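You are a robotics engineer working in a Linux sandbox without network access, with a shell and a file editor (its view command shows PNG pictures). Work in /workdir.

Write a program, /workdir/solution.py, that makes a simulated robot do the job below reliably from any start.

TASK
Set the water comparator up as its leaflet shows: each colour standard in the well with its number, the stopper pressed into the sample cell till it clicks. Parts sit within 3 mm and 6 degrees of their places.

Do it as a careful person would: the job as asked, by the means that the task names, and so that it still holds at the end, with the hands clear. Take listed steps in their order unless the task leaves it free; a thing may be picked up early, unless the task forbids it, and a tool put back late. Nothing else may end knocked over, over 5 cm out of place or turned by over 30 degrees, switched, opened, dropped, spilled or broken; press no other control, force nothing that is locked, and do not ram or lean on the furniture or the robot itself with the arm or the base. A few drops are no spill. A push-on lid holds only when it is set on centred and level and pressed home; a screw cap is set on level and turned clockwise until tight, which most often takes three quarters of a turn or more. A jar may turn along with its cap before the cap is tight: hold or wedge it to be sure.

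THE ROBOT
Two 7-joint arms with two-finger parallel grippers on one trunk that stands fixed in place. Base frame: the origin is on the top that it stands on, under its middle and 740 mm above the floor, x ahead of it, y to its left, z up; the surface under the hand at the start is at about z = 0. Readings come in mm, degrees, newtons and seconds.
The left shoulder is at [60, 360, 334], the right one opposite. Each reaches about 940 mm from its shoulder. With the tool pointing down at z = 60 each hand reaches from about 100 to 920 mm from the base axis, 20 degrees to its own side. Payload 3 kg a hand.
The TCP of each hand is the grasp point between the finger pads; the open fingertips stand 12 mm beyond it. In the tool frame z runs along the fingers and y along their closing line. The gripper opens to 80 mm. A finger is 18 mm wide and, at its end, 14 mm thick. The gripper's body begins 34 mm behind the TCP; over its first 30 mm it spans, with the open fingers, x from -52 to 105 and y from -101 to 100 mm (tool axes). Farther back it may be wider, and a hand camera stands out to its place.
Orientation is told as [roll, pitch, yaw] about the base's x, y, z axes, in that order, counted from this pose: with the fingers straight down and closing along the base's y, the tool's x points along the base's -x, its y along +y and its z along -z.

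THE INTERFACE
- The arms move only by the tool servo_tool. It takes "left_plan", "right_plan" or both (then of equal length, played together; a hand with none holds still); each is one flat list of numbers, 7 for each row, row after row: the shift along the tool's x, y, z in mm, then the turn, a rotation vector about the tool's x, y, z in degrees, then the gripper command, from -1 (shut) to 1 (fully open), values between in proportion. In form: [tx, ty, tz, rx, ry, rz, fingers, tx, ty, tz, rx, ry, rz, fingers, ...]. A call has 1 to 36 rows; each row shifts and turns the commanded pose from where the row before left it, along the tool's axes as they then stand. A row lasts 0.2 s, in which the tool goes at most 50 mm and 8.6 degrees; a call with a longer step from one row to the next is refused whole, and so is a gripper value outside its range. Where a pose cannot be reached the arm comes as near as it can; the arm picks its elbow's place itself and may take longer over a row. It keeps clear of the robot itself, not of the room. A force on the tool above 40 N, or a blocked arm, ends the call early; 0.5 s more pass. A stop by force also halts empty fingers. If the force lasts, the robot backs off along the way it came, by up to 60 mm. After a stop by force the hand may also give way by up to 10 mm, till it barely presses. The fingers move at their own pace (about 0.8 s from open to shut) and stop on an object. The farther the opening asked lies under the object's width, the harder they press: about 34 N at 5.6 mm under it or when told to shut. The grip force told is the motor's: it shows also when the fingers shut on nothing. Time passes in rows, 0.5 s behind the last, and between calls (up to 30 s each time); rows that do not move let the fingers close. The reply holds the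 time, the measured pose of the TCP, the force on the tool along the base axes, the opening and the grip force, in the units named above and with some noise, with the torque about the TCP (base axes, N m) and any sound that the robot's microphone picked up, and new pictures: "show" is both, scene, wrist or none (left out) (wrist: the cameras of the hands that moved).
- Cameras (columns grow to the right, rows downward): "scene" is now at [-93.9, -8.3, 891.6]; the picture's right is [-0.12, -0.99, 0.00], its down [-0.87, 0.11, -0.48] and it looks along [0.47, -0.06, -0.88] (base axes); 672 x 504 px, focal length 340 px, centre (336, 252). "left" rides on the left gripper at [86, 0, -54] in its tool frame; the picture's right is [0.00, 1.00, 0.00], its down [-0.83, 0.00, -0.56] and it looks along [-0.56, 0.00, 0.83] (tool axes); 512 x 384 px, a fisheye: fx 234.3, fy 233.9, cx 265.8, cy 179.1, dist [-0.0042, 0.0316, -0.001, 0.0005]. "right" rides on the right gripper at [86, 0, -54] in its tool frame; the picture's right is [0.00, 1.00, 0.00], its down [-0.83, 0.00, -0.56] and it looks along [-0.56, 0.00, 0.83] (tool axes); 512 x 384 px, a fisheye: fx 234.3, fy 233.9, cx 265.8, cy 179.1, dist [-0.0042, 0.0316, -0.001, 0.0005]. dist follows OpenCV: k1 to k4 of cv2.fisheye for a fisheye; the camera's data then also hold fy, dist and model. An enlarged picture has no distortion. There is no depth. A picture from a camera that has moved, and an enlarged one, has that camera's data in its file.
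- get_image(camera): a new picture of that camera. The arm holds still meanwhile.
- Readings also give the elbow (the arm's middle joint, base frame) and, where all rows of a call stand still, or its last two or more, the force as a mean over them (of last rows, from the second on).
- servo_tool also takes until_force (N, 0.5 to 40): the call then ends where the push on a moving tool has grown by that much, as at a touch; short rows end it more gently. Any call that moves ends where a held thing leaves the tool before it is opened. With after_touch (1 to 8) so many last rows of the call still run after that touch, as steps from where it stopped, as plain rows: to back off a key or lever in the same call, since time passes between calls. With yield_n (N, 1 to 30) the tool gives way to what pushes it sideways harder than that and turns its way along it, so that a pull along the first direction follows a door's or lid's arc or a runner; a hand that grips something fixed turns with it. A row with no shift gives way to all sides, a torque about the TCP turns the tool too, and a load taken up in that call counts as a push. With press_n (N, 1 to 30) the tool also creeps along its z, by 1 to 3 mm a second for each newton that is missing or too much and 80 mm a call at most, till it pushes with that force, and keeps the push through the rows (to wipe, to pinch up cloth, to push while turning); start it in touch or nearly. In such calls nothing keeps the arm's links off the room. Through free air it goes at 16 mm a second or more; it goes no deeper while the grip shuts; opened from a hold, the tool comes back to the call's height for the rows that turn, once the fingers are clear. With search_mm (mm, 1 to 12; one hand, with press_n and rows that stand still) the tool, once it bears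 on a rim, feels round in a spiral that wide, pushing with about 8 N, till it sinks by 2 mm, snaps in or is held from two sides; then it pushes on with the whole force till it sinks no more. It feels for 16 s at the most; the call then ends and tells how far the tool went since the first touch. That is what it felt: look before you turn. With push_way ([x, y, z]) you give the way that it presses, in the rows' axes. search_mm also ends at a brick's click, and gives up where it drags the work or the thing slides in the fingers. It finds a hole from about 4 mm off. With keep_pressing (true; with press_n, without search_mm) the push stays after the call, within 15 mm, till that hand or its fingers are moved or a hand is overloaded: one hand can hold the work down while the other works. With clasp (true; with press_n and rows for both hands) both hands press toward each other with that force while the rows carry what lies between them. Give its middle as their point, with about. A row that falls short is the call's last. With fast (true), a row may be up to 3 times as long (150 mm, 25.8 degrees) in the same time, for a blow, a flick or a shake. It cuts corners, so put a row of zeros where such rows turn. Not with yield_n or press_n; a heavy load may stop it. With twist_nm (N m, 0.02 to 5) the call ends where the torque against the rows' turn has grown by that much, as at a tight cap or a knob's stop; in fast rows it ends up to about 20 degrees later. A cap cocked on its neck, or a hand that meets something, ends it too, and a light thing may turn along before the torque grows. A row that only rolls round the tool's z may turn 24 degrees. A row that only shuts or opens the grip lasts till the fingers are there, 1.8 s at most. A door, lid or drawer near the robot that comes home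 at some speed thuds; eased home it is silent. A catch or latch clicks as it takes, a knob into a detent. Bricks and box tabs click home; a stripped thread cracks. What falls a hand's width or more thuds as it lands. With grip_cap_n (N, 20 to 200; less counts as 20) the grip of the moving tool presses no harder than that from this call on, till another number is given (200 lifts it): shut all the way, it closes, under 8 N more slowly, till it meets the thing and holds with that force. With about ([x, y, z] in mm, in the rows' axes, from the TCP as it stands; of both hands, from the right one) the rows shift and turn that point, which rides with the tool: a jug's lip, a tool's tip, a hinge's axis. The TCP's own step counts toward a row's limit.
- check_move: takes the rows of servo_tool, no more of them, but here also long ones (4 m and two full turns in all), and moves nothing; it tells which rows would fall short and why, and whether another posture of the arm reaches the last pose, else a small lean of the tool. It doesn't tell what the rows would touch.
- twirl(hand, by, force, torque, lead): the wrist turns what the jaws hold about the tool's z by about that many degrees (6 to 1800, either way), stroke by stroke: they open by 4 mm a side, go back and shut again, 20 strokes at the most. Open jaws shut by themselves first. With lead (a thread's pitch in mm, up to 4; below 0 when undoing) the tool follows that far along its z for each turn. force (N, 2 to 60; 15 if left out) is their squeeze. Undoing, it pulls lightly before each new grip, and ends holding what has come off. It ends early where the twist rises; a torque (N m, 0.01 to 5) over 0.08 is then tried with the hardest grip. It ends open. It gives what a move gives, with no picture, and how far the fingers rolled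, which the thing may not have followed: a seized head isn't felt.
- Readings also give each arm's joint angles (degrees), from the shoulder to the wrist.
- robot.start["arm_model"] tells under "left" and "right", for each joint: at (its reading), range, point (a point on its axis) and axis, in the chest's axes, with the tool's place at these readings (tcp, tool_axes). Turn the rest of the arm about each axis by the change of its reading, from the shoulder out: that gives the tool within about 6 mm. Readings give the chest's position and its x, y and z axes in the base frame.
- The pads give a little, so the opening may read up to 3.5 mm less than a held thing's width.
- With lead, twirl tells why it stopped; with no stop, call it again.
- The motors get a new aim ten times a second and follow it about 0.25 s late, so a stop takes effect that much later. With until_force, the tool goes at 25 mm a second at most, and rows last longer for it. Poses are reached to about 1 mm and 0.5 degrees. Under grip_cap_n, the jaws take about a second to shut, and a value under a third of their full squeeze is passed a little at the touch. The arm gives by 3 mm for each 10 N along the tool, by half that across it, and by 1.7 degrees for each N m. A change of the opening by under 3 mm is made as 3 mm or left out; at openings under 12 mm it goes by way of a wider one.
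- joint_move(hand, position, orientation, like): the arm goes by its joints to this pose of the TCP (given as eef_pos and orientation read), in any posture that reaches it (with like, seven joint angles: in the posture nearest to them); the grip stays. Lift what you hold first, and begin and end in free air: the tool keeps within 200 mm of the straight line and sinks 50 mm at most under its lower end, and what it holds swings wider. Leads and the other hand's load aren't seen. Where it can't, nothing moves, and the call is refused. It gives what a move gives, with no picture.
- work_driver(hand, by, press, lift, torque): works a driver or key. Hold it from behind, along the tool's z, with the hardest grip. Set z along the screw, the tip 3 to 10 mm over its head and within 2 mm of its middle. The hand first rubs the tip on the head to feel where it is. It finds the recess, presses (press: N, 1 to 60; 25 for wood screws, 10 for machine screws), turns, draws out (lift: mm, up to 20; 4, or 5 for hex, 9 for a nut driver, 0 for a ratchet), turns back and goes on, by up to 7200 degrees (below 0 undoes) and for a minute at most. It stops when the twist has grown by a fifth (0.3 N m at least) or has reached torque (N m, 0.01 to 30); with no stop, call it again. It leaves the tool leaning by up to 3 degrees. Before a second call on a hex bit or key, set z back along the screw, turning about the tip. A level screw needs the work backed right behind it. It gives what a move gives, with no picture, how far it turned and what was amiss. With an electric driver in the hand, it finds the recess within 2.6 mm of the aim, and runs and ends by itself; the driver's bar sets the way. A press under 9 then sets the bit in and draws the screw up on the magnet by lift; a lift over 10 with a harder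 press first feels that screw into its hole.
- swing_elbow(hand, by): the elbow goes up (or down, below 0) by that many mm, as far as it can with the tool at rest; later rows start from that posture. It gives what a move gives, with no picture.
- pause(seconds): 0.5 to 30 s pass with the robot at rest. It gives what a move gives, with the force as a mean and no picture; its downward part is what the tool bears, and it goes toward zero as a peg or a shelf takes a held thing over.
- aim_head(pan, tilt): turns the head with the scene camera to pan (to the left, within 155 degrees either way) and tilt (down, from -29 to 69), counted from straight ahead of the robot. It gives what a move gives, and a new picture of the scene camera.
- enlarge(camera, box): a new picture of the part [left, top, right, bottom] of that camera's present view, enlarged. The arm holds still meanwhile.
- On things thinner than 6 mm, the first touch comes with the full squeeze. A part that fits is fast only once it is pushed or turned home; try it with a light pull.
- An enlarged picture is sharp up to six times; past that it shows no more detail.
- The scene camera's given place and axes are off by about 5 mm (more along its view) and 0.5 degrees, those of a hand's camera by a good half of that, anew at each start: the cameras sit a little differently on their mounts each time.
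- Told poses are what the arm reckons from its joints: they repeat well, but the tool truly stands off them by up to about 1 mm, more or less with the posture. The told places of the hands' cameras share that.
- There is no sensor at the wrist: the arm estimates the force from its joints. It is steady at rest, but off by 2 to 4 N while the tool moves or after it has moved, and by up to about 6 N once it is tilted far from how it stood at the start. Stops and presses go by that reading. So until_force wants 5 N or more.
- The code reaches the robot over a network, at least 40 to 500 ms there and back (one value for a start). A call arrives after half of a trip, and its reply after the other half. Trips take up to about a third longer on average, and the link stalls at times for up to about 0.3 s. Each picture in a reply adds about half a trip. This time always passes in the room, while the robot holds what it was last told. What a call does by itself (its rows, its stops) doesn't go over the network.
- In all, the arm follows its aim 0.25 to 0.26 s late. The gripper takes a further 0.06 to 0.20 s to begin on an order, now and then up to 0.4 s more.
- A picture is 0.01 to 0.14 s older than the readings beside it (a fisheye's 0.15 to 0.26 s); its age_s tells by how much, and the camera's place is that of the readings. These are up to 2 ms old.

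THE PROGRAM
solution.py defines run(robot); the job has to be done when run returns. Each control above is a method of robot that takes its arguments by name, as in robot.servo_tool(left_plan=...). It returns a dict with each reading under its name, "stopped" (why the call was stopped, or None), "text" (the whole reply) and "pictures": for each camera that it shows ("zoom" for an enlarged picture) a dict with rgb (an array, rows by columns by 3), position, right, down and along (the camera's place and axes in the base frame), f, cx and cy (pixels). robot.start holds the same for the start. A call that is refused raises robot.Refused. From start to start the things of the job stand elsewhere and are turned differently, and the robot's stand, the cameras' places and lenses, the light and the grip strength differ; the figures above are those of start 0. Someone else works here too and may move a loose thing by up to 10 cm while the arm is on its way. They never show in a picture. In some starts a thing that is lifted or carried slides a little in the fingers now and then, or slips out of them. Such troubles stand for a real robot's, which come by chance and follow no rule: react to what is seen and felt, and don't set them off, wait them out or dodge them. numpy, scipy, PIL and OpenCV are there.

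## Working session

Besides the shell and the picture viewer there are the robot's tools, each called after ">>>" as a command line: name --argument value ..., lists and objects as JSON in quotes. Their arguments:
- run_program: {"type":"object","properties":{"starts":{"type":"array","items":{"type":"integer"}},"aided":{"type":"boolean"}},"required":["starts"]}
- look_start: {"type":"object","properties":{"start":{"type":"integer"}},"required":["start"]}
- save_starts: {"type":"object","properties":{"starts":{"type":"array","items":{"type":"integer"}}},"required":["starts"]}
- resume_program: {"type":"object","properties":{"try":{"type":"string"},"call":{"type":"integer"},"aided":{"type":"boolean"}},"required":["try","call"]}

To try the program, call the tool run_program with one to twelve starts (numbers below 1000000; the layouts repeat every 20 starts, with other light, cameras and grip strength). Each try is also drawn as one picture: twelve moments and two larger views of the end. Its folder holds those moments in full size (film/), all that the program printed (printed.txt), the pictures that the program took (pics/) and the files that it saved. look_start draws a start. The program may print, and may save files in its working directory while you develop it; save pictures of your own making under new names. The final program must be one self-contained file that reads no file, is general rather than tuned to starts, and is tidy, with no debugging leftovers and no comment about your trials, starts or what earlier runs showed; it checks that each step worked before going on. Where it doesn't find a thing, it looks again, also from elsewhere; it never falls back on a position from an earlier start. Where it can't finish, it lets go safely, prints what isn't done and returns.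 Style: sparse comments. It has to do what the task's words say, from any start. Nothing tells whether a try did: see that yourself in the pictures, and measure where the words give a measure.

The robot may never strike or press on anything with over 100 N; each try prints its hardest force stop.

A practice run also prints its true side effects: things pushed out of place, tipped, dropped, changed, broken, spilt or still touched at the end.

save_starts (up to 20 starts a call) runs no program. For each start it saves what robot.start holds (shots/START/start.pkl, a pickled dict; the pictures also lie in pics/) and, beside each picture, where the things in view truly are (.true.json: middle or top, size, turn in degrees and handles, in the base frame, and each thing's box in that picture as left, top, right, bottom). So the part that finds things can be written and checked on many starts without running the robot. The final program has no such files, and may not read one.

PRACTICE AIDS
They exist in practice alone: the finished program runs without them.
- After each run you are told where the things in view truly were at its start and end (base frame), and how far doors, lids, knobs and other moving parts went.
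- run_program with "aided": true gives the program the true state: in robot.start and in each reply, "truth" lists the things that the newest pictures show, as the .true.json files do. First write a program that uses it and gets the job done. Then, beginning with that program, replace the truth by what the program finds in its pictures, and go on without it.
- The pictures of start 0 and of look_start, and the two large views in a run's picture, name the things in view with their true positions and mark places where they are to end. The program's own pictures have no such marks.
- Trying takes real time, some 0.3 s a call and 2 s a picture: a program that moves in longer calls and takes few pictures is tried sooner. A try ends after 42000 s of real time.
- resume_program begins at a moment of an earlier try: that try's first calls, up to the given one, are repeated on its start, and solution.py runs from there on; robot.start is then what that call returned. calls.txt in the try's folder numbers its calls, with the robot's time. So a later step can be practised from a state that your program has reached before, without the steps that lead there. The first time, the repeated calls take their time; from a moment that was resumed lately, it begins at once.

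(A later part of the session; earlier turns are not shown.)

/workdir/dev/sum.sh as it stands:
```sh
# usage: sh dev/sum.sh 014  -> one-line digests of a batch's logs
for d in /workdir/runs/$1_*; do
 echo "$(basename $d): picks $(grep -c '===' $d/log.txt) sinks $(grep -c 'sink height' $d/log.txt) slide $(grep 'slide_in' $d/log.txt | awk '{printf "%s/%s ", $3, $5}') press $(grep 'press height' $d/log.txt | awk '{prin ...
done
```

>>> run_program --starts '[206,210,213,217,201,209]' --aided true

```text
start 206: the program ran to its end; ended at 410 s after 176 calls; force stops 0; side effects: none; picture: runs/022_start206/film.png
truly, at the start (base frame, mm): orange colour standard middle [317.0, 147.0, 49.0], turned -90.0 degrees; yellow colour standard middle [242.0, 195.0, 49.0], turned -90.0 degrees; green colour standard middle [317.0, 99.0, 49.0], turned -90.0 degrees; teal colour standard middle [242.0, 99.0, 49.0], turned -90.0 degrees; blue colour standard middle [317.0, 195.0, 49.0], turned -90.0 degrees; purple colour standard middle [242.0, 147.0, 49.0], turned -90.0 degrees; sample cell middle [265.0, -323.0, 43.0], turned -164.0 degrees; opal screen middle [392.0, -300.0, 47.0], turned -90.0 degrees; cell stopper middle [280.0, -438.0, 22.0], turned -54.0 degrees; comparator leaflet middle [568.0, -81.0, 133.0], turned -86.0 degrees; comparator block middle [264.0, -100.0, 32.0], turned -90.0 degrees
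truly, at the end (base frame, mm): orange colour standard middle [254.0, 16.0, 61.0], turned -91.0 degrees; yellow colour standard middle [254.0, -21.0, 61.0], turned -91.0 degrees; green colour standard middle [254.0, -58.0, 61.0], turned -90.0 degrees; teal colour standard middle [254.0, -142.0, 61.0], turned -90.0 degrees; blue colour standard middle [254.0, -179.0, 61.0], turned -90.0 degrees; purple colour standard middle [254.0, -216.0, 61.0], turned -90.0 degrees; sample cell middle [254.0, -100.0, 55.0], turned -150.0 degrees; opal screen middle [295.0, -101.0, 59.0], turned -90.0 degrees; cell stopper middle [254.0, -100.0, 88.0], turned -85.0 degrees
the comparator is set up

start 210: the program ran to its end; ended at 388 s after 177 calls; force stops 0; side effects: none; picture: runs/022_start210/film.png
truly, at the start (base frame, mm): orange colour standard middle [367.0, 347.0, 49.0], turned -90.0 degrees; yellow colour standard middle [292.0, 395.0, 49.0], turned -90.0 degrees; green colour standard middle [367.0, 299.0, 49.0], turned -90.0 degrees; teal colour standard middle [292.0, 299.0, 49.0], turned -90.0 degrees; blue colour standard middle [367.0, 395.0, 49.0], turned -90.0 degrees; purple colour standard middle [292.0, 347.0, 49.0], turned -90.0 degrees; sample cell middle [236.0, -130.0, 43.0], turned 103.0 degrees; opal screen middle [442.0, -100.0, 47.0], turned -90.0 degrees; cell stopper middle [393.0, -209.0, 22.0], turned -7.0 degrees; comparator leaflet middle [612.0, 71.0, 133.0], turned -85.0 degrees; blue work t-shirt middle [355.0, 667.0, 44.0], its own corners (two of the hem, then the upper outer ends) [[450.0, 677.0, 5.0], [345.0, 648.0, 2.0], [435.0, 797.0, 12.0], [425.0, 608.0, 1.0]], the middle of its top edge [244.0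, 700.0, 5.0], 12% lying open; comparator block middle [314.0, 100.0, 32.0], turned -90.0 degrees; blue parts board middle [347.0, 100.0, 18.0], turned -90.0 degrees
truly, at the end (base frame, mm): orange colour standard middle [304.0, 216.0, 61.0], turned -90.0 degrees; yellow colour standard middle [304.0, 179.0, 61.0], turned -111.0 degrees; green colour standard middle [304.0, 142.0, 61.0], turned -90.0 degrees; teal colour standard middle [304.0, 58.0, 61.0], turned -98.0 degrees; blue colour standard middle [304.0, 21.0, 61.0], turned -90.0 degrees; purple colour standard middle [304.0, -16.0, 61.0], turned -90.0 degrees; sample cell middle [304.0, 100.0, 55.0], turned 102.0 degrees; opal screen middle [345.0, 101.0, 59.0], turned -90.0 degrees; cell stopper middle [304.0, 100.0, 88.0], turned 85.0 degrees
the comparator is set up

start 213: the program ran to its end; ended at 539 s after 219 calls; force stops 1, the hardest at 40 N; side effects: none; picture: runs/022_start213/film.png
truly, at the start (base frame, mm): orange colour standard middle [367.0, 247.0, 49.0], turned -90.0 degrees; yellow colour standard middle [292.0, 295.0, 49.0], turned -90.0 degrees; green colour standard middle [367.0, 199.0, 49.0], turned -90.0 degrees; teal colour standard middle [292.0, 199.0, 49.0], turned -90.0 degrees; blue colour standard middle [367.0, 295.0, 49.0], turned -90.0 degrees; purple colour standard middle [292.0, 247.0, 49.0], turned -90.0 degrees; sample cell middle [173.0, -112.0, 12.0], turned 95.0 degrees; opal screen middle [442.0, -200.0, 47.0], turned -90.0 degrees; cell stopper middle [358.0, -326.0, 22.0], turned 91.0 degrees; comparator leaflet middle [622.0, 85.0, 133.0], turned -93.0 degrees; comparator block middle [314.0, 0.0, 32.0], turned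 -90.0 degrees; blue parts board middle [347.0, 0.0, 18.0], turned -90.0 degrees; blue work t-shirt middle [355.0, 568.0, 44.0], its own corners (two of the hem, then the upper outer ends) [[449.0, 577.0, 5.0], [344.0, 548.0, 2.0], [435.0, 697.0, 12.0], [424.0, 508.0, 1.0]], the middle of its top edge [244.0, 600.0, 5.0], 12% lying open
truly, at the end (base frame, mm): orange colour standard middle [304.0, 116.0, 61.0], turned -90.0 degrees; yellow colour standard middle [304.0, 79.0, 61.0], turned -90.0 degrees; green colour standard middle [304.0, 42.0, 61.0], turned -90.0 degrees; teal colour standard middle [304.0, -42.0, 61.0], turned -103.0 degrees; blue colour standard middle [304.0, -78.0, 61.0], turned -90.0 degrees; purple colour standard middle [304.0, -115.0, 61.0], turned -91.0 degrees; sample cell middle [304.0, 0.0, 55.0], turned -151.0 degrees; opal screen middle [345.0, 0.0, 59.0], turned -90.0 degrees; cell stopper middle [304.0, 0.0, 88.0], turned 91.0 degrees
the comparator is set up

start 217: the program ran to its end; ended at 365 s after 167 calls; force stops 0; side effects: none; picture: runs/022_start217/film.png
truly, at the start (base frame, mm): orange colour standard middle [367.0, 197.0, 49.0], turned -90.0 degrees; yellow colour standard middle [292.0, 245.0, 49.0], turned -90.0 degrees; green colour standard middle [367.0, 149.0, 49.0], turned -90.0 degrees; teal colour standard middle [292.0, 149.0, 49.0], turned -90.0 degrees; blue colour standard middle [367.0, 245.0, 49.0], turned -90.0 degrees; purple colour standard middle [292.0, 197.0, 49.0], turned -90.0 degrees; sample cell middle [296.0, -393.0, 43.0], turned 147.0 degrees; opal screen middle [442.0, -250.0, 47.0], turned -90.0 degrees; cell stopper middle [407.0, -292.0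, 22.0], turned -172.0 degrees; comparator leaflet middle [606.0, 4.0, 133.0], turned -94.0 degrees; blue parts board middle [347.0, -50.0, 18.0], turned -90.0 degrees; comparator block middle [314.0, -50.0, 32.0], turned -90.0 degrees; blue work t-shirt middle [355.0, 518.0, 44.0], its own corners (two of the hem, then the upper outer ends) [[449.0, 527.0, 5.0], [344.0, 498.0, 2.0], [435.0, 647.0, 12.0], [424.0, 458.0, 1.0]], the middle of its top edge [244.0, 550.0, 5.0], 12% lying open
truly, at the end (base frame, mm): orange colour standard middle [304.0, 66.0, 61.0], turned -90.0 degrees; yellow colour standard middle [304.0, 30.0, 61.0], turned -90.0 degrees; green colour standard middle [304.0, -8.0, 61.0], turned -90.0 degrees; teal colour standard middle [304.0, -92.0, 61.0], turned -90.0 degrees; blue colour standard middle [304.0, -129.0, 61.0], turned -90.0 degrees; purple colour standard middle [304.0, -166.0, 61.0], turned -91.0 degrees; sample cell middle [304.0, -50.0, 55.0], turned 132.0 degrees; opal screen middle [345.0, -50.0, 59.0], turned -90.0 degrees; cell stopper middle [304.0, -50.0, 88.0], turned 23.0 degrees
the comparator is set up

start 201: the program ran to its end; ended at 360 s after 176 calls; force stops 0; side effects: none; picture: runs/022_start201/film.png
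truly, at the start (base frame, mm): orange colour standard middle [367.0, 247.0, 49.0], turned -90.0 degrees; yellow colour standard middle [292.0, 295.0, 49.0], turned -90.0 degrees; green colour standard middle [367.0, 199.0, 49.0], turned -90.0 degrees; teal colour standard middle [292.0, 199.0, 49.0], turned -90.0 degrees; blue colour standard middle [367.0, 295.0, 49.0], turned -90.0 degrees; purple colour standard middle [292.0, 247.0, 49.0], turned -90.0 degrees; sample cell middle [199.0, -124.0, 31.0], turned 48.0 degrees; opal screen middle [442.0, -200.0, 47.0], turned -90.0 degrees; cell stopper middle [336.0, -309.0, 22.0], turned 38.0 degrees; comparator leaflet middle [609.0, -29.0, 133.0], turned -94.0 degrees; blue work t-shirt middle [355.0, 567.0, 44.0], its own corners (two of the hem, then the upper outer ends) [[450.0, 577.0, 5.0], [345.0, 548.0, 2.0], [435.0, 697.0, 12.0], [425.0, 508.0, 1.0]], the middle of its top edge [244.0, 600.0, 5.0], 12% lying open
truly, at the end (base frame, mm): orange colour standard middle [304.0, 116.0, 61.0], turned -90.0 degrees; yellow colour standard middle [304.0, 79.0, 61.0], turned -90.0 degrees; green colour standard middle [304.0, 42.0, 61.0], turned -73.0 degrees; teal colour standard middle [304.0, -42.0, 61.0], turned -91.0 degrees; blue colour standard middle [304.0, -79.0, 61.0], turned -90.0 degrees; purple colour standard middle [304.0, -116.0, 61.0], turned -90.0 degrees; sample cell middle [304.0, 0.0, 55.0], turned 48.0 degrees; opal screen middle [345.0, -1.0, 59.0], turned -90.0 degrees; cell stopper middle [304.0, 0.0, 88.0], turned 37.0 degrees
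the comparator is set up

start 209: the program ran to its end; ended at 467 s after 213 calls; force stops 0; side effects: none; picture: runs/022_start209/film.png
truly, at the start (base frame, mm): orange colour standard middle [367.0, 247.0, 49.0], turned -90.0 degrees; yellow colour standard middle [292.0, 295.0, 49.0], turned -90.0 degrees; green colour standard middle [367.0, 199.0, 49.0], turned -90.0 degrees; teal colour standard middle [292.0, 199.0, 49.0], turned -90.0 degrees; blue colour standard middle [367.0, 295.0, 49.0], turned -90.0 degrees; purple colour standard middle [292.0, 247.0, 49.0], turned -90.0 degrees; sample cell middle [282.0, -349.0, 43.0], turned -40.0 degrees; opal screen middle [442.0, -200.0, 47.0], turned -90.0 degrees; cell stopper middle [373.0, -325.0, 22.0], turned 137.0 degrees; comparator leaflet middle [598.0, -69.0, 133.0], turned -92.0 degrees; comparator block middle [314.0, 0.0, 32.0], turned -90.0 degrees; blue parts board middle [347.0, 0.0, 18.0], turned -90.0 degrees
truly, at the end (base frame, mm): orange colour standard middle [304.0, 116.0, 61.0], turned -90.0 degrees; yellow colour standard middle [304.0, 79.0, 61.0], turned -78.0 degrees; green colour standard middle [304.0, 42.0, 61.0], turned -90.0 degrees; teal colour standard middle [304.0, -42.0, 61.0], turned -90.0 degrees; blue colour standard middle [304.0, -79.0, 61.0], turned -75.0 degrees; purple colour standard middle [304.0, -116.0, 61.0], turned -91.0 degrees; sample cell middle [304.0, 0.0, 55.0], turned -40.0 degrees; opal screen middle [345.0, -1.0, 59.0], turned -90.0 degrees; cell stopper middle [304.0, 0.0, 88.0], turned 140.0 degrees
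the comparator is set up
```

```bash
cd /workdir; ls runs | tail -8; sh dev/sum.sh 022
```

```text
021_start133
021_start136
022_start201
022_start206
022_start209
022_start210
022_start213
022_start217
022_start201: picks 9 sinks 7 slide True/1.4  press -0.7  short 0 search 0 limit 0 push 0 j3 0 |  1 the comparator is set up;
022_start206: picks 9 sinks 7 slide True/1.3  press 0.6  short 0 search 0 limit 0 push 0 j3 1 |  1 the comparator is set up;
022_start209: picks 10 sinks 7 slide False/7.6 False/7.6 False/6.1 True/5.3  press 0.3  short 0 search 0 limit 0 push 0 j3 1 |  1 the comparator is set up;
022_start210: picks 9 sinks 7 slide True/0.7  press 0.2  short 0 search 0 limit 0 push 0 j3 1 |  1 the comparator is set up;
022_start213: picks 11 sinks 7 slide True/-0.0  press 0.4  short 0 search 0 limit 1 push 0 j3 7 |  1 the comparator is set up;
022_start217: picks 9 sinks 7 slide True/-0.0  press -2.0  short 0 search 0 limit 0 push 0 j3 0 |  1 the comparator is set up;
```

```bash
cd /workdir; grep -n -A60 '=== opal' runs/022_start209/log.txt | cut -c1-230; echo; grep -n -B14 -A8 'passed its limit' runs/022_start213/log.txt | cut -c1-250
```

```text
91:  [44] choose === opal screen w4 left [-90.   0.   0.] > [-90.   0.] slack 18.0 to [343.9  -0.3  57.8] lean 0 #163 
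92-  [45] search opal screen [ 442.3 -195.6   47. ] lean 0 fit 1.15 err [0.3 4.4 0. ] ax 0 
93-      #166 servo_tool 383.4 left [442.0, -199.8, 78.6] F [0.3, 0.6, 3.6] w 22.1 
94-      #168 servo_tool 385.8 left [441.7, -199.8, 79.9] F [-0.1, 0.5, 1.9] w 3.4 
95-  [49] in_hand moved [ 0.1 -0.  -0.1] 0.1deg err [ 0.2 -0.1  6.7] ax 1
96-      #176 servo_tool 401.2 left [344.9, -0.0, 106.5] F [0.5, 1.9, 2.7] w 3.4 
97-      #177 servo_tool 403.3 left [345.1, -0.4, 96.9] F [0.6, 1.2, 2.7] w 3.4 ['stopped in row 8 (left hand): the force on the tool changed by as much as was asked; the commanded pose now li']
98-  [49] slide_in False height 7.6 
99-  [52] in_hand moved [0.4 0.  0.2] 0.1deg err [-0.1  0.9  5.9] ax 1
100-      #183 servo_tool 415.4 left [345.6, -0.7, 105.8] F [1.0, 3.7, 3.4] w 3.4 
101-      #184 servo_tool 417.5 left [345.6, -0.7, 97.1] F [1.4, 1.6, 2.6] w 3.4 ['stopped in row 7 (left hand): the force on the tool changed by as much as was asked; the commanded pose now li']
102-  [52] slide_in False height 7.6 
103-  [55] in_hand moved [0.3 0.  1.4] 0.6deg err [0.3 0.3 5.2] ax 1
104-      #192 servo_tool 431.6 left [344.1, 0.0, 107.4] F [-1.2, 1.2, 1.4] w 3.4 
105-      #193 servo_tool 433.9 left [344.6, -0.8, 97.0] F [-0.2, 1.6, 2.3] w 3.4 ['stopped in row 8 (left hand): the force on the tool changed by as much as was asked; the commanded pose now li']
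106-  [55] slide_in False height 6.1 
107-  [58] in_hand moved [-0.1  0.   0.7] 0.6deg err [0.1 0.5 4.1] ax 1
108-      #201 servo_tool 448.1 left [344.5, -1.5, 108.1] F [1.1, 4.6, 3.7] w 3.4 
109-      #202 servo_tool 450.3 left [345.3, -0.7, 96.9] F [0.5, 5.7, 4.8] w 3.4 ['stopped in row 8 (left hand): the force on the tool changed by as much as was asked; the commanded pose now li']
110-  [58] slide_in True height 5.3 
111-      #203 servo_tool 451.8 left [345.2, -0.7, 96.9] F [0.5, 0.9, 3.4] w 11.4 
112-  [59] check opal screen [0.2 0.4 5.3] done True 
113-  [63] overview board [344.5  -1.5] block [304.1   0.2  51.2] -0.14 
114-  [63] take_stock missing [] done 9 (4s)
115-the comparator is set up

29-      #73 servo_tool 223.5 left [248.7, -322.2, 64.8] F [-1.3, -1.6, -1.1] w 23.4 
30-  [26] block [303.3   0.5  51.1] 0.04 
31-  [26] in_hand moved [-0.5 -0.1  2.6] 0.2deg err [ 0.8  0.2 -2.3] ax 1
32-      #79 servo_tool 238.3 left [303.8, 0.6, 77.2] F [0.3, -1.9, 4.9] w 23.2 
33-  [26] sink height -1.1 
34-      #80 servo_tool 239.8 left [303.7, 0.6, 77.1] F [-0.7, 0.0, -1.2] w 31.2 
35-  [27] check sample cell [-0.  -0.1  0.6] done True 
36-  [27] clear_for j [22.9, 14.2, 28.0, 136.0, 9.5, 51.9, 29.3] 
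37-  [27] choose === stopper w24 left [0. 0. 0.] > [0. 0.] slack 18.0 to [303.3   0.5  86.6] lean 0 #83 
38-  [28] search stopper [ 357.8 -326.1   21.5] lean 0 fit 1.13 err [-0.2 -0.1 -0.5] ax 0 
39-      #86 servo_tool 252.5 left [357.8, -325.5, 32.6] F [0.9, -1.0, -0.8] w 42.2 
40-      #88 servo_tool 254.9 left [358.0, -325.8, 32.5] F [-0.4, -0.3, -1.2] w 23.6 
41-  [30] block [303.9   0.8  51.1] 0.15 
42-  [30] in_hand moved [-0.4 -0.   0.6] 0.6deg err [ 0.4  0.5 -0.8] ax 1
43:      #94 servo_tool 270.8 left [305.2, -0.9, 98.4] F [-0.6, -0.5, 0.0] w 23.6 ['heard: snap', 'stopped in row 25 (left hand): the force on the tool passed its limit at 40 N (the readings are from after the']
44-  [30] press height 0.4 ['heard: snap'] 
45-      #95 servo_tool 272.3 left [305.3, -0.9, 98.3] F [-1.3, -0.1, 0.0] w 30.8 
46-  [31] check stopper [ 0.1 -0.5  1.5] done True 
47-  [31] choose === orange standard w16 right [0. 0. 0.] > [0. 0.] slack 18.0 to [303.7 116.8  60.1] lean 0 #105 
48-  [32] search orange standard [367.5 247.1  49. ] lean 0 fit 1.16 err [ 0.5  0.1 -0. ] ax 0 
49-      #108 servo_tool 302.3 right [367.5, 247.5, 80.3] F [0.8, -1.1, 0.2] w 34.0 
50-      #110 servo_tool 304.5 right [367.4, 246.9, 79.7] F [0.1, -0.5, 0.3] w 16.4 
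51-  [34] block [303.8   0.4  50.8] -0.08 
```

```bash
cd /workdir; cat dev/p2a_view.py dev/p2b_see.py
```

```text
# ---------------------------------------------------------------- pictures

def told_pose(picture):
    axes = np.column_stack([picture[k] for k in ('right', 'down', 'along')])
    return frame(picture['position'], Rotation.from_matrix(axes).as_matrix())


class View:
    """A picture with its camera, which stands at the told pose unless a better one is given."""

    def __init__(self, picture, pose=None):
        self.rgb = picture['rgb']
        self.pose = told_pose(picture) if pose is None else pose
        self.focal = np.array([picture['f'], picture.get('fy', picture['f'])])
        self.centre = np.array([picture['cx'], picture['cy']]) - 0.5
        self.dist = picture.get('dist')
        self.size = np.array(self.rgb.shape[1::-1])
        self.layers = {}

    @property
    def eye(self):
        return self.pose[:3, 3]

    def bend(self, angle):
        return angle * np.polyval([*self.dist[::-1], 1], angle * angle)

    def pixels(self, points):
        p = (points - self.eye) @ self.pose[:3, :3]
        if self.dist is None:
            flat = p[..., :2] / np.maximum(p[..., 2:], 1e-3)
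        else:
            off = norm(p[..., :2], axis=-1, keepdims=True) + 1e-9
            flat = p[..., :2] / off * self.bend(np.minimum(np.arctan2(off, p[..., 2:]), 1.5))
        return flat * self.focal + self.centre

    def rays(self, pixels):
        flat = (np.asarray(pixels, float) - self.centre) / self.focal
        if self.dist is not None:
            off, angles = norm(flat, axis=-1, keepdims=True) + 1e-9, np.linspace(0, 1.5, 300)
            flat = flat / off * np.tan(np.interp(off, self.bend(angles), angles))
        return unit(np.concatenate([flat, np.ones_like(flat[..., :1])], -1)) @ self.pose[:3, :3].T

    def on_level(self, pixels, height):
        rays = self.rays(pixels)
        return self.eye + rays * (height - self.eye[2]) / np.minimum(rays[..., 2:], -0.05)

    def shows(self, points, border=3):
        uv = self.pixels(points)
        return ((uv > border) & (uv < self.size - 1 - border)).all(-1)

    def scale(self, place):
        """Pixels to the millimetre at a place."""
        return self.focal[0] / norm(place - self.eye)

    def layer(self, key, make):
        if key not in self.layers:
            self.layers[key] = make()
        return self.layers[key]

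    def sample(self, image, uv):
        flat = np.clip(uv, -9, 4000).astype(np.float32).reshape(-1, uv.shape[-2], 2)
        parts = [cv2.remap(image, flat[i:i + 30000], None, cv2.INTER_LINEAR) for i in range(0, len(flat), 30000)]
        return np.concatenate(parts).reshape(uv.shape[:-1] + image.shape[2:])

    def pallor(self, points):
        """The logarithm of the weakest colour channel at each point, which a milky thing raises."""
        def make():
            return np.log(cv2.GaussianBlur(self.rgb.astype(np.float32).min(2), (0, 0), 1) + 20)
        return self.sample(self.layer('pallor', make), self.pixels(points))

    def slopes(self, blur):
        def make():
            if blur > 1:
                return cv2.GaussianBlur(self.slopes(1), (0, 0), np.sqrt(blur * blur - 1)) * blur
            soft = cv2.GaussianBlur(self.rgb.astype(np.float32), (0, 0), 0.8)
            du, dv = (cv2.Scharr(soft, -1, *order) / 10 for order in ((1, 0), (0, 1)))
            return np.dstack([(du * du).mean(2), (du * dv).mean(2), (dv * dv).mean(2)])
        return self.layer(('slopes', blur), make)

    def edges(self, points, tangents, blur, contrast=15.0):
        """How well the picture shows an edge along the tangent at each point, from -1 to 1."""
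        uv = self.pixels(points)
        u, v = np.moveaxis(unit(self.pixels(points + 0.3 * tangents) - uv), -1, 0)
        uu, mixed, vv = np.moveaxis(self.sample(self.slopes(blur), uv), -1, 0)
        along = np.maximum(u * u * uu + 2 * u * v * mixed + v * v * vv, 0)
        step = np.sqrt(np.maximum(uu + vv - along, 0)) - np.sqrt(along)
        return step / (np.abs(step) + contrast)

    def tint(self, points, colour):
        """How well the picture has this colour at each point, from 0 to 1."""
        hue, width, depth = colour

        def make():
            soft = cv2.GaussianBlur(self.rgb.astype(np.float32), (0, 0), 1)
            shade, rich, bright = cv2.split(cv2.cvtColor(soft, cv2.COLOR_RGB2HSV))
            if hue is None:
                pale = np.where(np.abs(wrap(shade - 45)) < 40, 0.5, 0.3)
                return np.clip((pale - rich) / 0.12, 0, 1) * np.clip((bright - 50) / 30, 0, 1)
            near = np.exp(-(wrap(shade - hue) / width) ** 4)
            return near * np.clip((rich / depth - 0.7) * 2, 0, 1) * np.clip((bright - 20) / 25, 0, 1)
        return self.sample(self.layer(colour, make), self.pixels(points))


def top_view(views, low, high, step):
    """Pictures from one eye, later ones over earlier ones, as one that looks straight down."""
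    points, eye = grid(low, high, step), views[0].eye
    rgb = np.zeros(points.shape, np.float32)
    for view in views:
        uv = view.pixels(points)
        share = np.clip(np.minimum(uv, view.size - 1 - uv).min(-1, keepdims=True) / 12, 0, 1)
        rgb += share * (view.sample(view.rgb, uv) - rgb)
    cy, cx = (eye[:2] - low) / step + 0.5
    return View(dict(rgb=rgb, f=eye[2] / step, cx=cx, cy=cy), frame(eye, turn(90, 0, 180)))


def climb(score, spread, blurs, rounds=7, count=160):
    """Finds the offsets that score best, by sampling ever closer round the best ones so far."""
    random = np.random.default_rng(0)
    spread = np.asarray(spread, float)
    mean, shape = np.zeros(len(spread)), np.eye(len(spread))
    for blur in blurs:
        for _ in range(rounds):
            tries = mean + random.standard_normal((count, len(spread))) @ np.linalg.cholesky(shape).T
            tries[0] = mean
            best = tries[np.argsort(-score(tries * spread, blur))[:count // 6]]
            steps = best - mean
            shape = 0.25 * shape + 0.75 * steps.T @ steps / len(best) + 1e-9 * np.eye(len(spread))
            mean = best.mean(0)
        shape *= 2.5
    return mean * spread, float(score(mean[None] * spread, blurs[-1])[0])


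def nudged(pose, offsets, pivot=(0, 0, 0)):
    """The pose shifted and turned about pivot, in its own axes, by each row of six offsets."""
    steps = np.tile(np.eye(4), (len(offsets), 1, 1))
    steps[:, :3, :3] = Rotation.from_rotvec(offsets[:, 3:], degrees=True).as_matrix()
    steps[:, :3, 3] = offsets[:, :3] + pivot - steps[:, :3, :3] @ np.asarray(pivot, float)
    return pose @ steps


def strokes(lines, step):
    """Points and tangents along straight lines."""
    points, tangents = [], []
    for a, b in np.asarray(lines, float):
        count = max(1, int(norm(b - a) / step))
        points.append(a + np.outer((np.arange(count) + 0.5) / count, b - a))
        tangents.append(np.tile(unit(b - a), (count, 1)))
    return np.vstack(points), np.vstack(tangents)


def placed(poses, points, tangents):
    """Points and tangents, given in a thing's frame, for each of its poses."""
    axes = poses[:, :3, :3].transpose(0, 2, 1)
    return points @ axes + poses[:, None, :3, 3], tangents @ axes


# ---------------------------------------------------------------- fixtures

# Each label on the block: the middle of its ink, half its width and the ink's area.
LABELS = np.array([(-22.7, 116.1, 4, 45), (-22.9, 79.15, 4, 45), (-21.6, 41.9, 4, 32), (-23.85, 0.4, 17, 111),
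                   (-22.8, -42.0, 4, 48), (-22.7, -79.1, 4, 46), (-22.95, -116.5, 8, 76)])


def find_board(view):
    """The blue board with the dark block and the pale rack on it, roughly, or None."""
    x, y = np.moveaxis(grid((-160, -380), (160, 380), 5)[..., :2], -1, 0)
    board = (abs(x) < 130) & (abs(y) < 350)
    covered = ((abs(x + 30) < 44) & (abs(y) < 137)) | ((abs(x + 15) < 58) & (abs(y - 250) < 72))
    model = (board & ~covered).astype(np.float32)
    best, found = 0.45 * model.size * model.var(), None
    for yaw in range(-45, 46, 3):
        pose = frame((380, 0, 0), turn(yaw))
        blue = view.tint(carried(pose, grid((-460, -780), (460, 780), 5) + BOARD_TOP * UP), BOARD_BLUE)
        _, fit, _, (v, u) = cv2.minMaxLoc(cv2.matchTemplate(blue, model, cv2.TM_CCOEFF))
        if fit > best:
            best, found = fit, pose @ frame((5 * u - 300, 5 * v - 400, 0))
    return found


def fit_panel(view, guess, corners, spread, blurs):
    """Slides and turns a rectangle on the table till its edges lie on edges of the picture."""
    points, tangents = strokes(list(zip(corners, np.roll(corners, 1, 0))), 10)
    level = frame(guess[:3, 3])

    def poses(offsets):
        return nudged(level, offsets @ np.eye(6)[[0, 1, 5]]) @ inv(level) @ guess
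    offset, fit = climb(lambda o, blur: view.edges(*placed(poses(o), points, tangents), blur).mean(1),
                        spread, blurs, count=400)
    return poses(offset[None])[0], fit


def fit_board(view, guess):
    corners = [(x, y, BOARD_TOP) for x, y in ((-130, -350), (-130, 350), (130, 350), (130, -350))]
    return fit_panel(view, guess, corners, (5, 6, 1.5), (5, 2, 1))[0]


def fit_slot(view, block):
    """The block's pose, set right across the slot by the long edges of its top."""
    corners = [(-32, -135, 0), (-32, 135, 0), (51.3, 135, 0), (51.3, -135, 0)]
    pose = fit_panel(view, block, corners, (1.2, 1.2, 0.5), (2, 1))[0]
    return pose @ frame((0, carried(inv(pose), block[:3, 3])[1], 0))


def fit_leaflet(view, board):
    """The leaflet leans behind the board; its frame lies in the middle of its lower edge."""
    corners = [(0, -210, 0), (0, 210, 0), (0, 210, 303), (0, -210, 303)]
    fits = [fit_panel(view, board @ frame((170, y, 0), turn(0, 29)), corners, (20, 30, 4), (3, 1.5, 1))
            for y in (-120, -60, 0, 60, 120)]
    pose, fit = max(fits, key=lambda f: f[1])
    return pose if fit > 0.3 else None


def ink(view, points, step):
    """How far the picture at these points stands out as thin and light on dark."""
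    grey = view.sample(view.layer('grey', lambda: view.rgb.astype(np.float32).mean(2)), view.pixels(points))
    size = int(7 / step) | 1
    ground = cv2.morphologyEx(grey, cv2.MORPH_OPEN, np.ones((size, size)))
    return (grey - ground) / (ground + 15)


def read_labels(view, block):
    """The labels that are in plain sight near their places: their numbers and pixels."""
    numbers, pixels = [], []
    for number, (x, y, half, area) in enumerate(LABELS):
        at = np.array([x, y, 0.0])
        for _ in range(2):
            patch = carried(block, at + grid((-7, -half - 4), (7, half + 4), 1 / 3))
            grey = view.sample(view.rgb, view.pixels(patch)).astype(float).mean(2)
            rim = np.concatenate([grey[0], grey[-1], grey[:, 0], grey[:, -1]])
            ground = np.median(rim)
            peak = np.percentile(grey, 97) - ground + 1e-6
            weight = np.clip((grey - ground) / peak - 0.2, 0, 0.5) + 1e-9
            centre = np.average(patch, (0, 1), np.broadcast_to(weight[..., None], patch.shape))
            at = carried(inv(block), centre)
        if (view.shows(patch).all() and peak > 0.5 * ground + 8 and rim.max() - ground < 0.45 * peak
                and 0.7 < weight.sum() / 4.5 / area < 1.6):
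            numbers.append(number)
            pixels.append(view.pixels(centre))
    return numbers, np.array(pixels)


def match_labels(view, guess, reach, yaws):
    """The block's pose near the guess at which the row of labels fits best."""
    plane = grid((-32, -128), (-14, 128), 1)
    model = np.any([(np.abs(plane[..., :2] - (x, y)) < (3 if half > 10 else 5, half)).all(-1)
                    for x, y, half, _ in LABELS], 0)
    best, found = -1, guess
    for yaw in yaws:
        pose = guess @ frame(axes=turn(yaw))
        points = carried(pose, grid((-32 - reach, -128 - reach), (-14 + reach, 128 + reach), 1))
        seen = cv2.GaussianBlur(np.clip(ink(view, points, 1), 0, 1), (0, 0), 1.5)
        _, fit, _, (v, u) = cv2.minMaxLoc(cv2.matchTemplate(seen, model.astype(np.float32), cv2.TM_CCOEFF))
        if fit > best:
            best, found = fit, pose @ frame((u - reach, v - reach, 0))
    return found


def fit_block(view, guess, reach=14, yaws=(-3, -1.5, 0, 1.5, 3)):
    """The block's pose as this camera sees it, or None."""
    block = match_labels(view, guess, reach, yaws)
    for _ in range(2):
        numbers, pixels = read_labels(view, block)
        if len(numbers) < 3:
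            return None
        marks = LABELS[numbers, :3] * (1, 1, 0)

        def misses(p, start=block):
            pose = start @ frame(p[:3], turn(p[3]))
            off = (view.pixels(carried(pose, marks)) - pixels) / view.scale(pose[:3, 3])
            return np.append(off, (pose[2, 3] - guess[2, 3]) * 0.05)
        fit = least_squares(misses, np.zeros(4), loss='soft_l1', f_scale=0.3)
        block = block @ frame(fit.x[:3], turn(fit.x[3]))
    return block if np.median(np.abs(fit.fun)) < 0.5 else None


def fit_pads(view, tool, opening):
    """The camera's pose on the hand, from where it sees the finger pads, and how well they match."""
    rim = np.array([[(8.7, 9.2, -4), (8.7, 9.2, 9)], [(8.7, 0, 10), (8.7, 8, 10)], [(-8.7, 0, -4.6), (-8.7, 0, 2)],
                    [(-8.7, 0.5, -4.6), (-8.7, 7.5, -4.6)], [(8, 8, -4.6), (-8, 8, -4.6)]])
    face = np.array([(x, y, z) for x, z in ((8.7, 7), (8.7, 2), (8.7, -3), (0, -4.6), (-5, -4.6)) for y in (1, 6)])
    rim, face = (np.vstack([(p + (0, opening / 2, 0)) * (1, side, 1) for side in (1, -1)]) for p in (rim, face))
    points, tangents = strokes(rim, 1.0)
    grey = cv2.GaussianBlur(view.rgb.astype(np.float32).mean(2), (0, 0), 1.5)
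    light = grey / (grey + np.percentile(grey[view.size[1] // 2:], 60))

    def score(offsets, blur):
        poses = nudged(tool, np.hstack([-offsets, 0 * offsets]))
        dark = 1 - view.sample(light, view.pixels(placed(poses, face, face)[0])).mean(1)
        return view.edges(*placed(poses, points, tangents), blur, 40).mean(1) + dark * (blur - 0.6) / 2
    offset, _ = climb(score, (3.5, 3, 3.5), (4, 2, 1), count=300)
    tool = tool @ frame(-offset)
    return inv(tool) @ view.pose, view.edges(*placed(tool[None], points, tangents), 1).mean()


# ---------------------------------------------------------------- parts

ALWAYS, FROM_ABOVE, FROM_BELOW = (-2, 2), (0.1, 2), (-2, -0.1)


def arc(height, radius, start, end):
    a = np.radians(np.linspace(start, end, max(3, int(radius * (end - start) / 130)) + 1))
    points = np.column_stack([radius * np.cos(a), radius * np.sin(a), np.full_like(a, height)])
    return list(zip(points, points[1:]))


def flanks(low, high, radius):
    return [[(0, y, low), (0, y, high)] for y in (-radius, radius)]


@lru_cache(None)
def outline(part):
    """Edges of a part whose x faces the camera: points, tangents and the sines of the elevations that show them."""
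    if part is SCREEN:
        top, foot = ([(2, y, z) for y in (-100, 100)] for z in (70, 0))
        groups = [([top, foot], ALWAYS), (np.array([top]) * (-1, 1, 1), FROM_ABOVE)]
        groups += [(list(zip(top, foot)), ALWAYS)] * 2 + [([[(2, y, 70), (-2, y, 70)] for y in (-100, 100)], ALWAYS)] * 6
    elif part is CELL:
        groups = [(flanks(0, 62, 12) + arc(62, 12, -90, 90) + arc(0, 12, -90, 90) + arc(42, 12.2, -80, 80)
                   + arc(44.5, 12.2, -80, 80) + arc(3.5, 8.7, -80, 80), ALWAYS),
                  (arc(62, 12, 90, 270) + arc(62, 9.2, 0, 360) + arc(3.5, 8.7, 100, 260), FROM_ABOVE),
                  (arc(0, 12, 90, 270), FROM_BELOW)]
    elif part is STOPPER:
        groups = [(flanks(8, 18, 12.2) + arc(8, 12, -90, 90) + arc(19, 11.5, -90, 90), ALWAYS),
                  (arc(18.7, 11.6, 90, 270), FROM_ABOVE), (arc(0, 9, -50, 50), (-2, 0.9)),
                  (flanks(0, 8, 9.3), (-0.7, 0.5)), (arc(0, 9, 90, 270), FROM_BELOW), (arc(8, 12, 90, 270), (-2, -0.9))]
    else:
        groups = [(flanks(0, 73, 8) + [line for z in (0, 50, 61, 73.5) for line in arc(z, 8, -80, 80)], ALWAYS),
                  (arc(73.6, 7.6, 90, 270) * 2, FROM_ABOVE), (arc(0, 8, 90, 270), FROM_BELOW)]
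    drawn = [(*strokes(lines, 4 if part is SCREEN else 2.5), shown) for lines, shown in groups]
    return (np.vstack([d[0] for d in drawn]), np.vstack([d[1] for d in drawn]),
            np.vstack([np.tile(d[2], (len(d[0]), 1)) for d in drawn]))


@lru_cache(None)
def paint(part):
    """Points on and beside a part whose x faces the camera, and whether each should show its colour."""
    if part is SCREEN:
        inside = [(2, y, z) for y in range(-90, 91, 20) for z in (8, 35, 62)]
        beside = [(2, y, z) for y in (-105, 105) for z in (5, 20, 35, 50)]
    elif part is CELL:
        inside = [(0, y, z) for y in (-6, 6) for z in (12, 24, 36, 52)]
        beside = [(0, y, z) for y in (-17, 17) for z in (12, 24, 36, 52)]
    elif part is STOPPER:
        inside = [(r * c, r * s, z) for z, r in ((2, 9), (10, 11), (17, 11), (19, 5))
                  for c, s in ((0.7, -0.7), (1, 0), (0.7, 0.7))]
        beside = [(0, y, z) for y in (-15, 15) for z in (4, 10, 16)]
    else:
        inside = [(6.5, y, z) for y in (-4.5, 4.5) for z in (4, 13, 22, 30, 38, 46, 64, 67, 70, 73)]
        beside = [(0, y, z) for y in (-11, 11) for z in (10, 30, 45, 68)] + [(7.5, y, z) for y in (-3, 3) for z in (53, 58)]
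    return np.array(inside + beside, float), np.arange(len(inside + beside)) < len(inside)


def facing(part, poses, eye):
    """The poses turned about the part's axis, as far as that leaves it the same, so that x faces the eye."""
    feet, axes = poses[:, :3, 3], poses[:, :3, 2]
    side = unit(np.cross(axes, eye - feet))
    if part.length:
        side = poses[:, :3, 0] * np.where((side * poses[:, :3, 0]).sum(1, keepdims=True) < 0, -1, 1)
    turned = poses.copy()
    turned[:, :3, 0], turned[:, :3, 1] = np.cross(side, axes), side
    return turned


def scorer(view, part, guess=None, solids=(), every=1):
    """A function that tells how well the picture shows the part at each of some poses, up to about 1."""
    points, tangents, shown = (a[::every] for a in outline(part))
    spots, inside = paint(part)
    seen, lit = np.ones(len(points)), np.ones(len(spots))
    if guess is not None:
        pose = facing(part, guess[None], view.eye)[0]
        seen, lit = (view.shows(p) & unhidden(view.eye, p, solids) for p in (carried(pose, points), carried(pose, spots)))

    def share(values, weights, least):
        return (values * weights).sum(-1) / np.maximum(weights.sum(-1), least)

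    def score(poses, blur):
        poses = facing(part, poses, view.eye)
        lead = poses if guess is None else guess[None]
        rise = (unit(view.eye - lead[:, :3, 3] - lead[:, :3, 2] * part.height / 2) * lead[:, :3, 2]).sum(1)[:, None]
        edges = view.edges(*placed(poses, points, tangents), blur, 8 if part is CELL else 15)
        fit = share(edges, seen * ((rise > shown[:, 0]) & (rise < shown[:, 1])), 0.4 * len(points))
        if part is CELL:
            within, without = np.split(view.pallor(placed(poses, spots, spots)[0]), 2, 1)
            milky = np.clip((within - without) / 0.2, -1, 1) * np.all(np.split(lit, 2), 0)
            return 1.5 * fit - 0.25 * (1 - np.minimum(*(side.mean(1) for side in np.split(milky, 2, 1))))
        tint = view.tint(placed(poses, spots, spots)[0], part.colour)
        coloured = share(tint, lit * inside, 0.4 * inside.sum())
        return fit * (0.5 + 0.5 * coloured) + 0.5 * coloured - 0.3 * share(tint, lit * ~inside, 1)
    return score


def fit_part(views, part, guess, ways, solids=(), pivot=None, stiffness=0.0):
    """The best pose near the guess and its score. Each way is a likely shift and turn, in base axes."""
    scores = [scorer(view, part, guess, solids) for view in views]
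    pivot = frame(middle(part, guess) if pivot is None else pivot)
    ways = np.asarray(ways, float)
    loose = norm(ways[:, :3], axis=1).max() * max(view.scale(pivot[:3, 3]) for view in views)

    def poses(amounts):
        return nudged(pivot, amounts @ ways) @ inv(pivot) @ guess

    def score(amounts, blur):
        return np.mean([s(poses(amounts), blur) for s in scores], 0) - stiffness * (amounts ** 2).sum(1)
    blurs = [blur for blur in (6, 3.5) if blur < loose / 1.5] + [2, 1]
    amounts, fit = climb(score, np.ones(len(ways)), blurs, rounds=len(ways) + 2, count=60 * len(ways))
    return poses(amounts[None])[0], fit


def on_floor(part, pose, reach):
    """The ways in which a part that rests like this can be off."""
    ways = np.diag([reach, reach, 0, 0, 0, 0])[:2]
    if part.length or 45 < lean(pose) < 135:
        ways = np.vstack([ways, [0, 0, 0, 0, 0, reach * (0.4 if part.length else 3 if part is STOPPER else 1.5)]])
    return ways


def any_way(part):
    """The ways in which a part can be off if it may lean on something."""
    return np.diag([6, 6, 3, 3, 6, 3] if part.length else [3, 3, 3, 8, 8, 8])


def postures(part, leaning):
    """The poses in which a part can rest with its middle over the origin: by itself, or leaning on something."""
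    if part.length:
        tilts = (25, -25, 50, -50, 75, -75) if leaning else (0, 90)
        return [resting(part, tilt, yaw) for tilt in tilts for yaw in range(0, 180, 5)]
    tilts = (25, 50, 75, 105, 130) if leaning else (90,)
    poses = [resting(part, tilt, yaw) for tilt in tilts for yaw in range(0, 360, 30 if part is STOPPER else 12)]
    return poses + [resting(part, tilt) for tilt in ((0, 180) if part is STOPPER else (0,)) if not leaning]


def candidates(views, part, places, count, leaning=False):
    """The likeliest resting poses of a part over these places, no two of them alike."""
    scores = [scorer(view, part, every=3) for view in views]
    blur = np.clip(round(2 * views[0].scale(places.mean(0))), 2, 4)

    def promise(view, rest):
        if part is CELL:
            energy = view.sample(view.slopes(4 * blur), view.pixels(places + middle(part, rest)))
            return energy[:, 0] + energy[:, 2] > 60
        return view.tint(places + carried(rest, (0, 0, 0.45 * part.height)), part.colour) > 0.2
    found = []
    for rest in postures(part, leaning):
        worth = np.mean([promise(view, rest) for view in views], 0) > 0.4
        if worth.any():
            poses = np.tile(rest, (worth.sum(), 1, 1))
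            poses[:, :3, 3] += places[worth]
            fits = np.concatenate([sum(score(poses[i:i + 4000], blur) for score in scores)
                                   for i in range(0, len(poses), 4000)])
            found += [(fits[i], poses[i]) for i in np.argsort(-fits)[:40]]
    kept = []
    for _, pose in sorted(found, key=lambda f: -f[0]):
        if all(norm(middle(part, pose) - middle(part, k)) > 12 or pose[:3, 2] @ k[:3, 2] < 0.6 for k in kept):
            kept.append(pose)
            if len(kept) == count:
                break
    return kept
```

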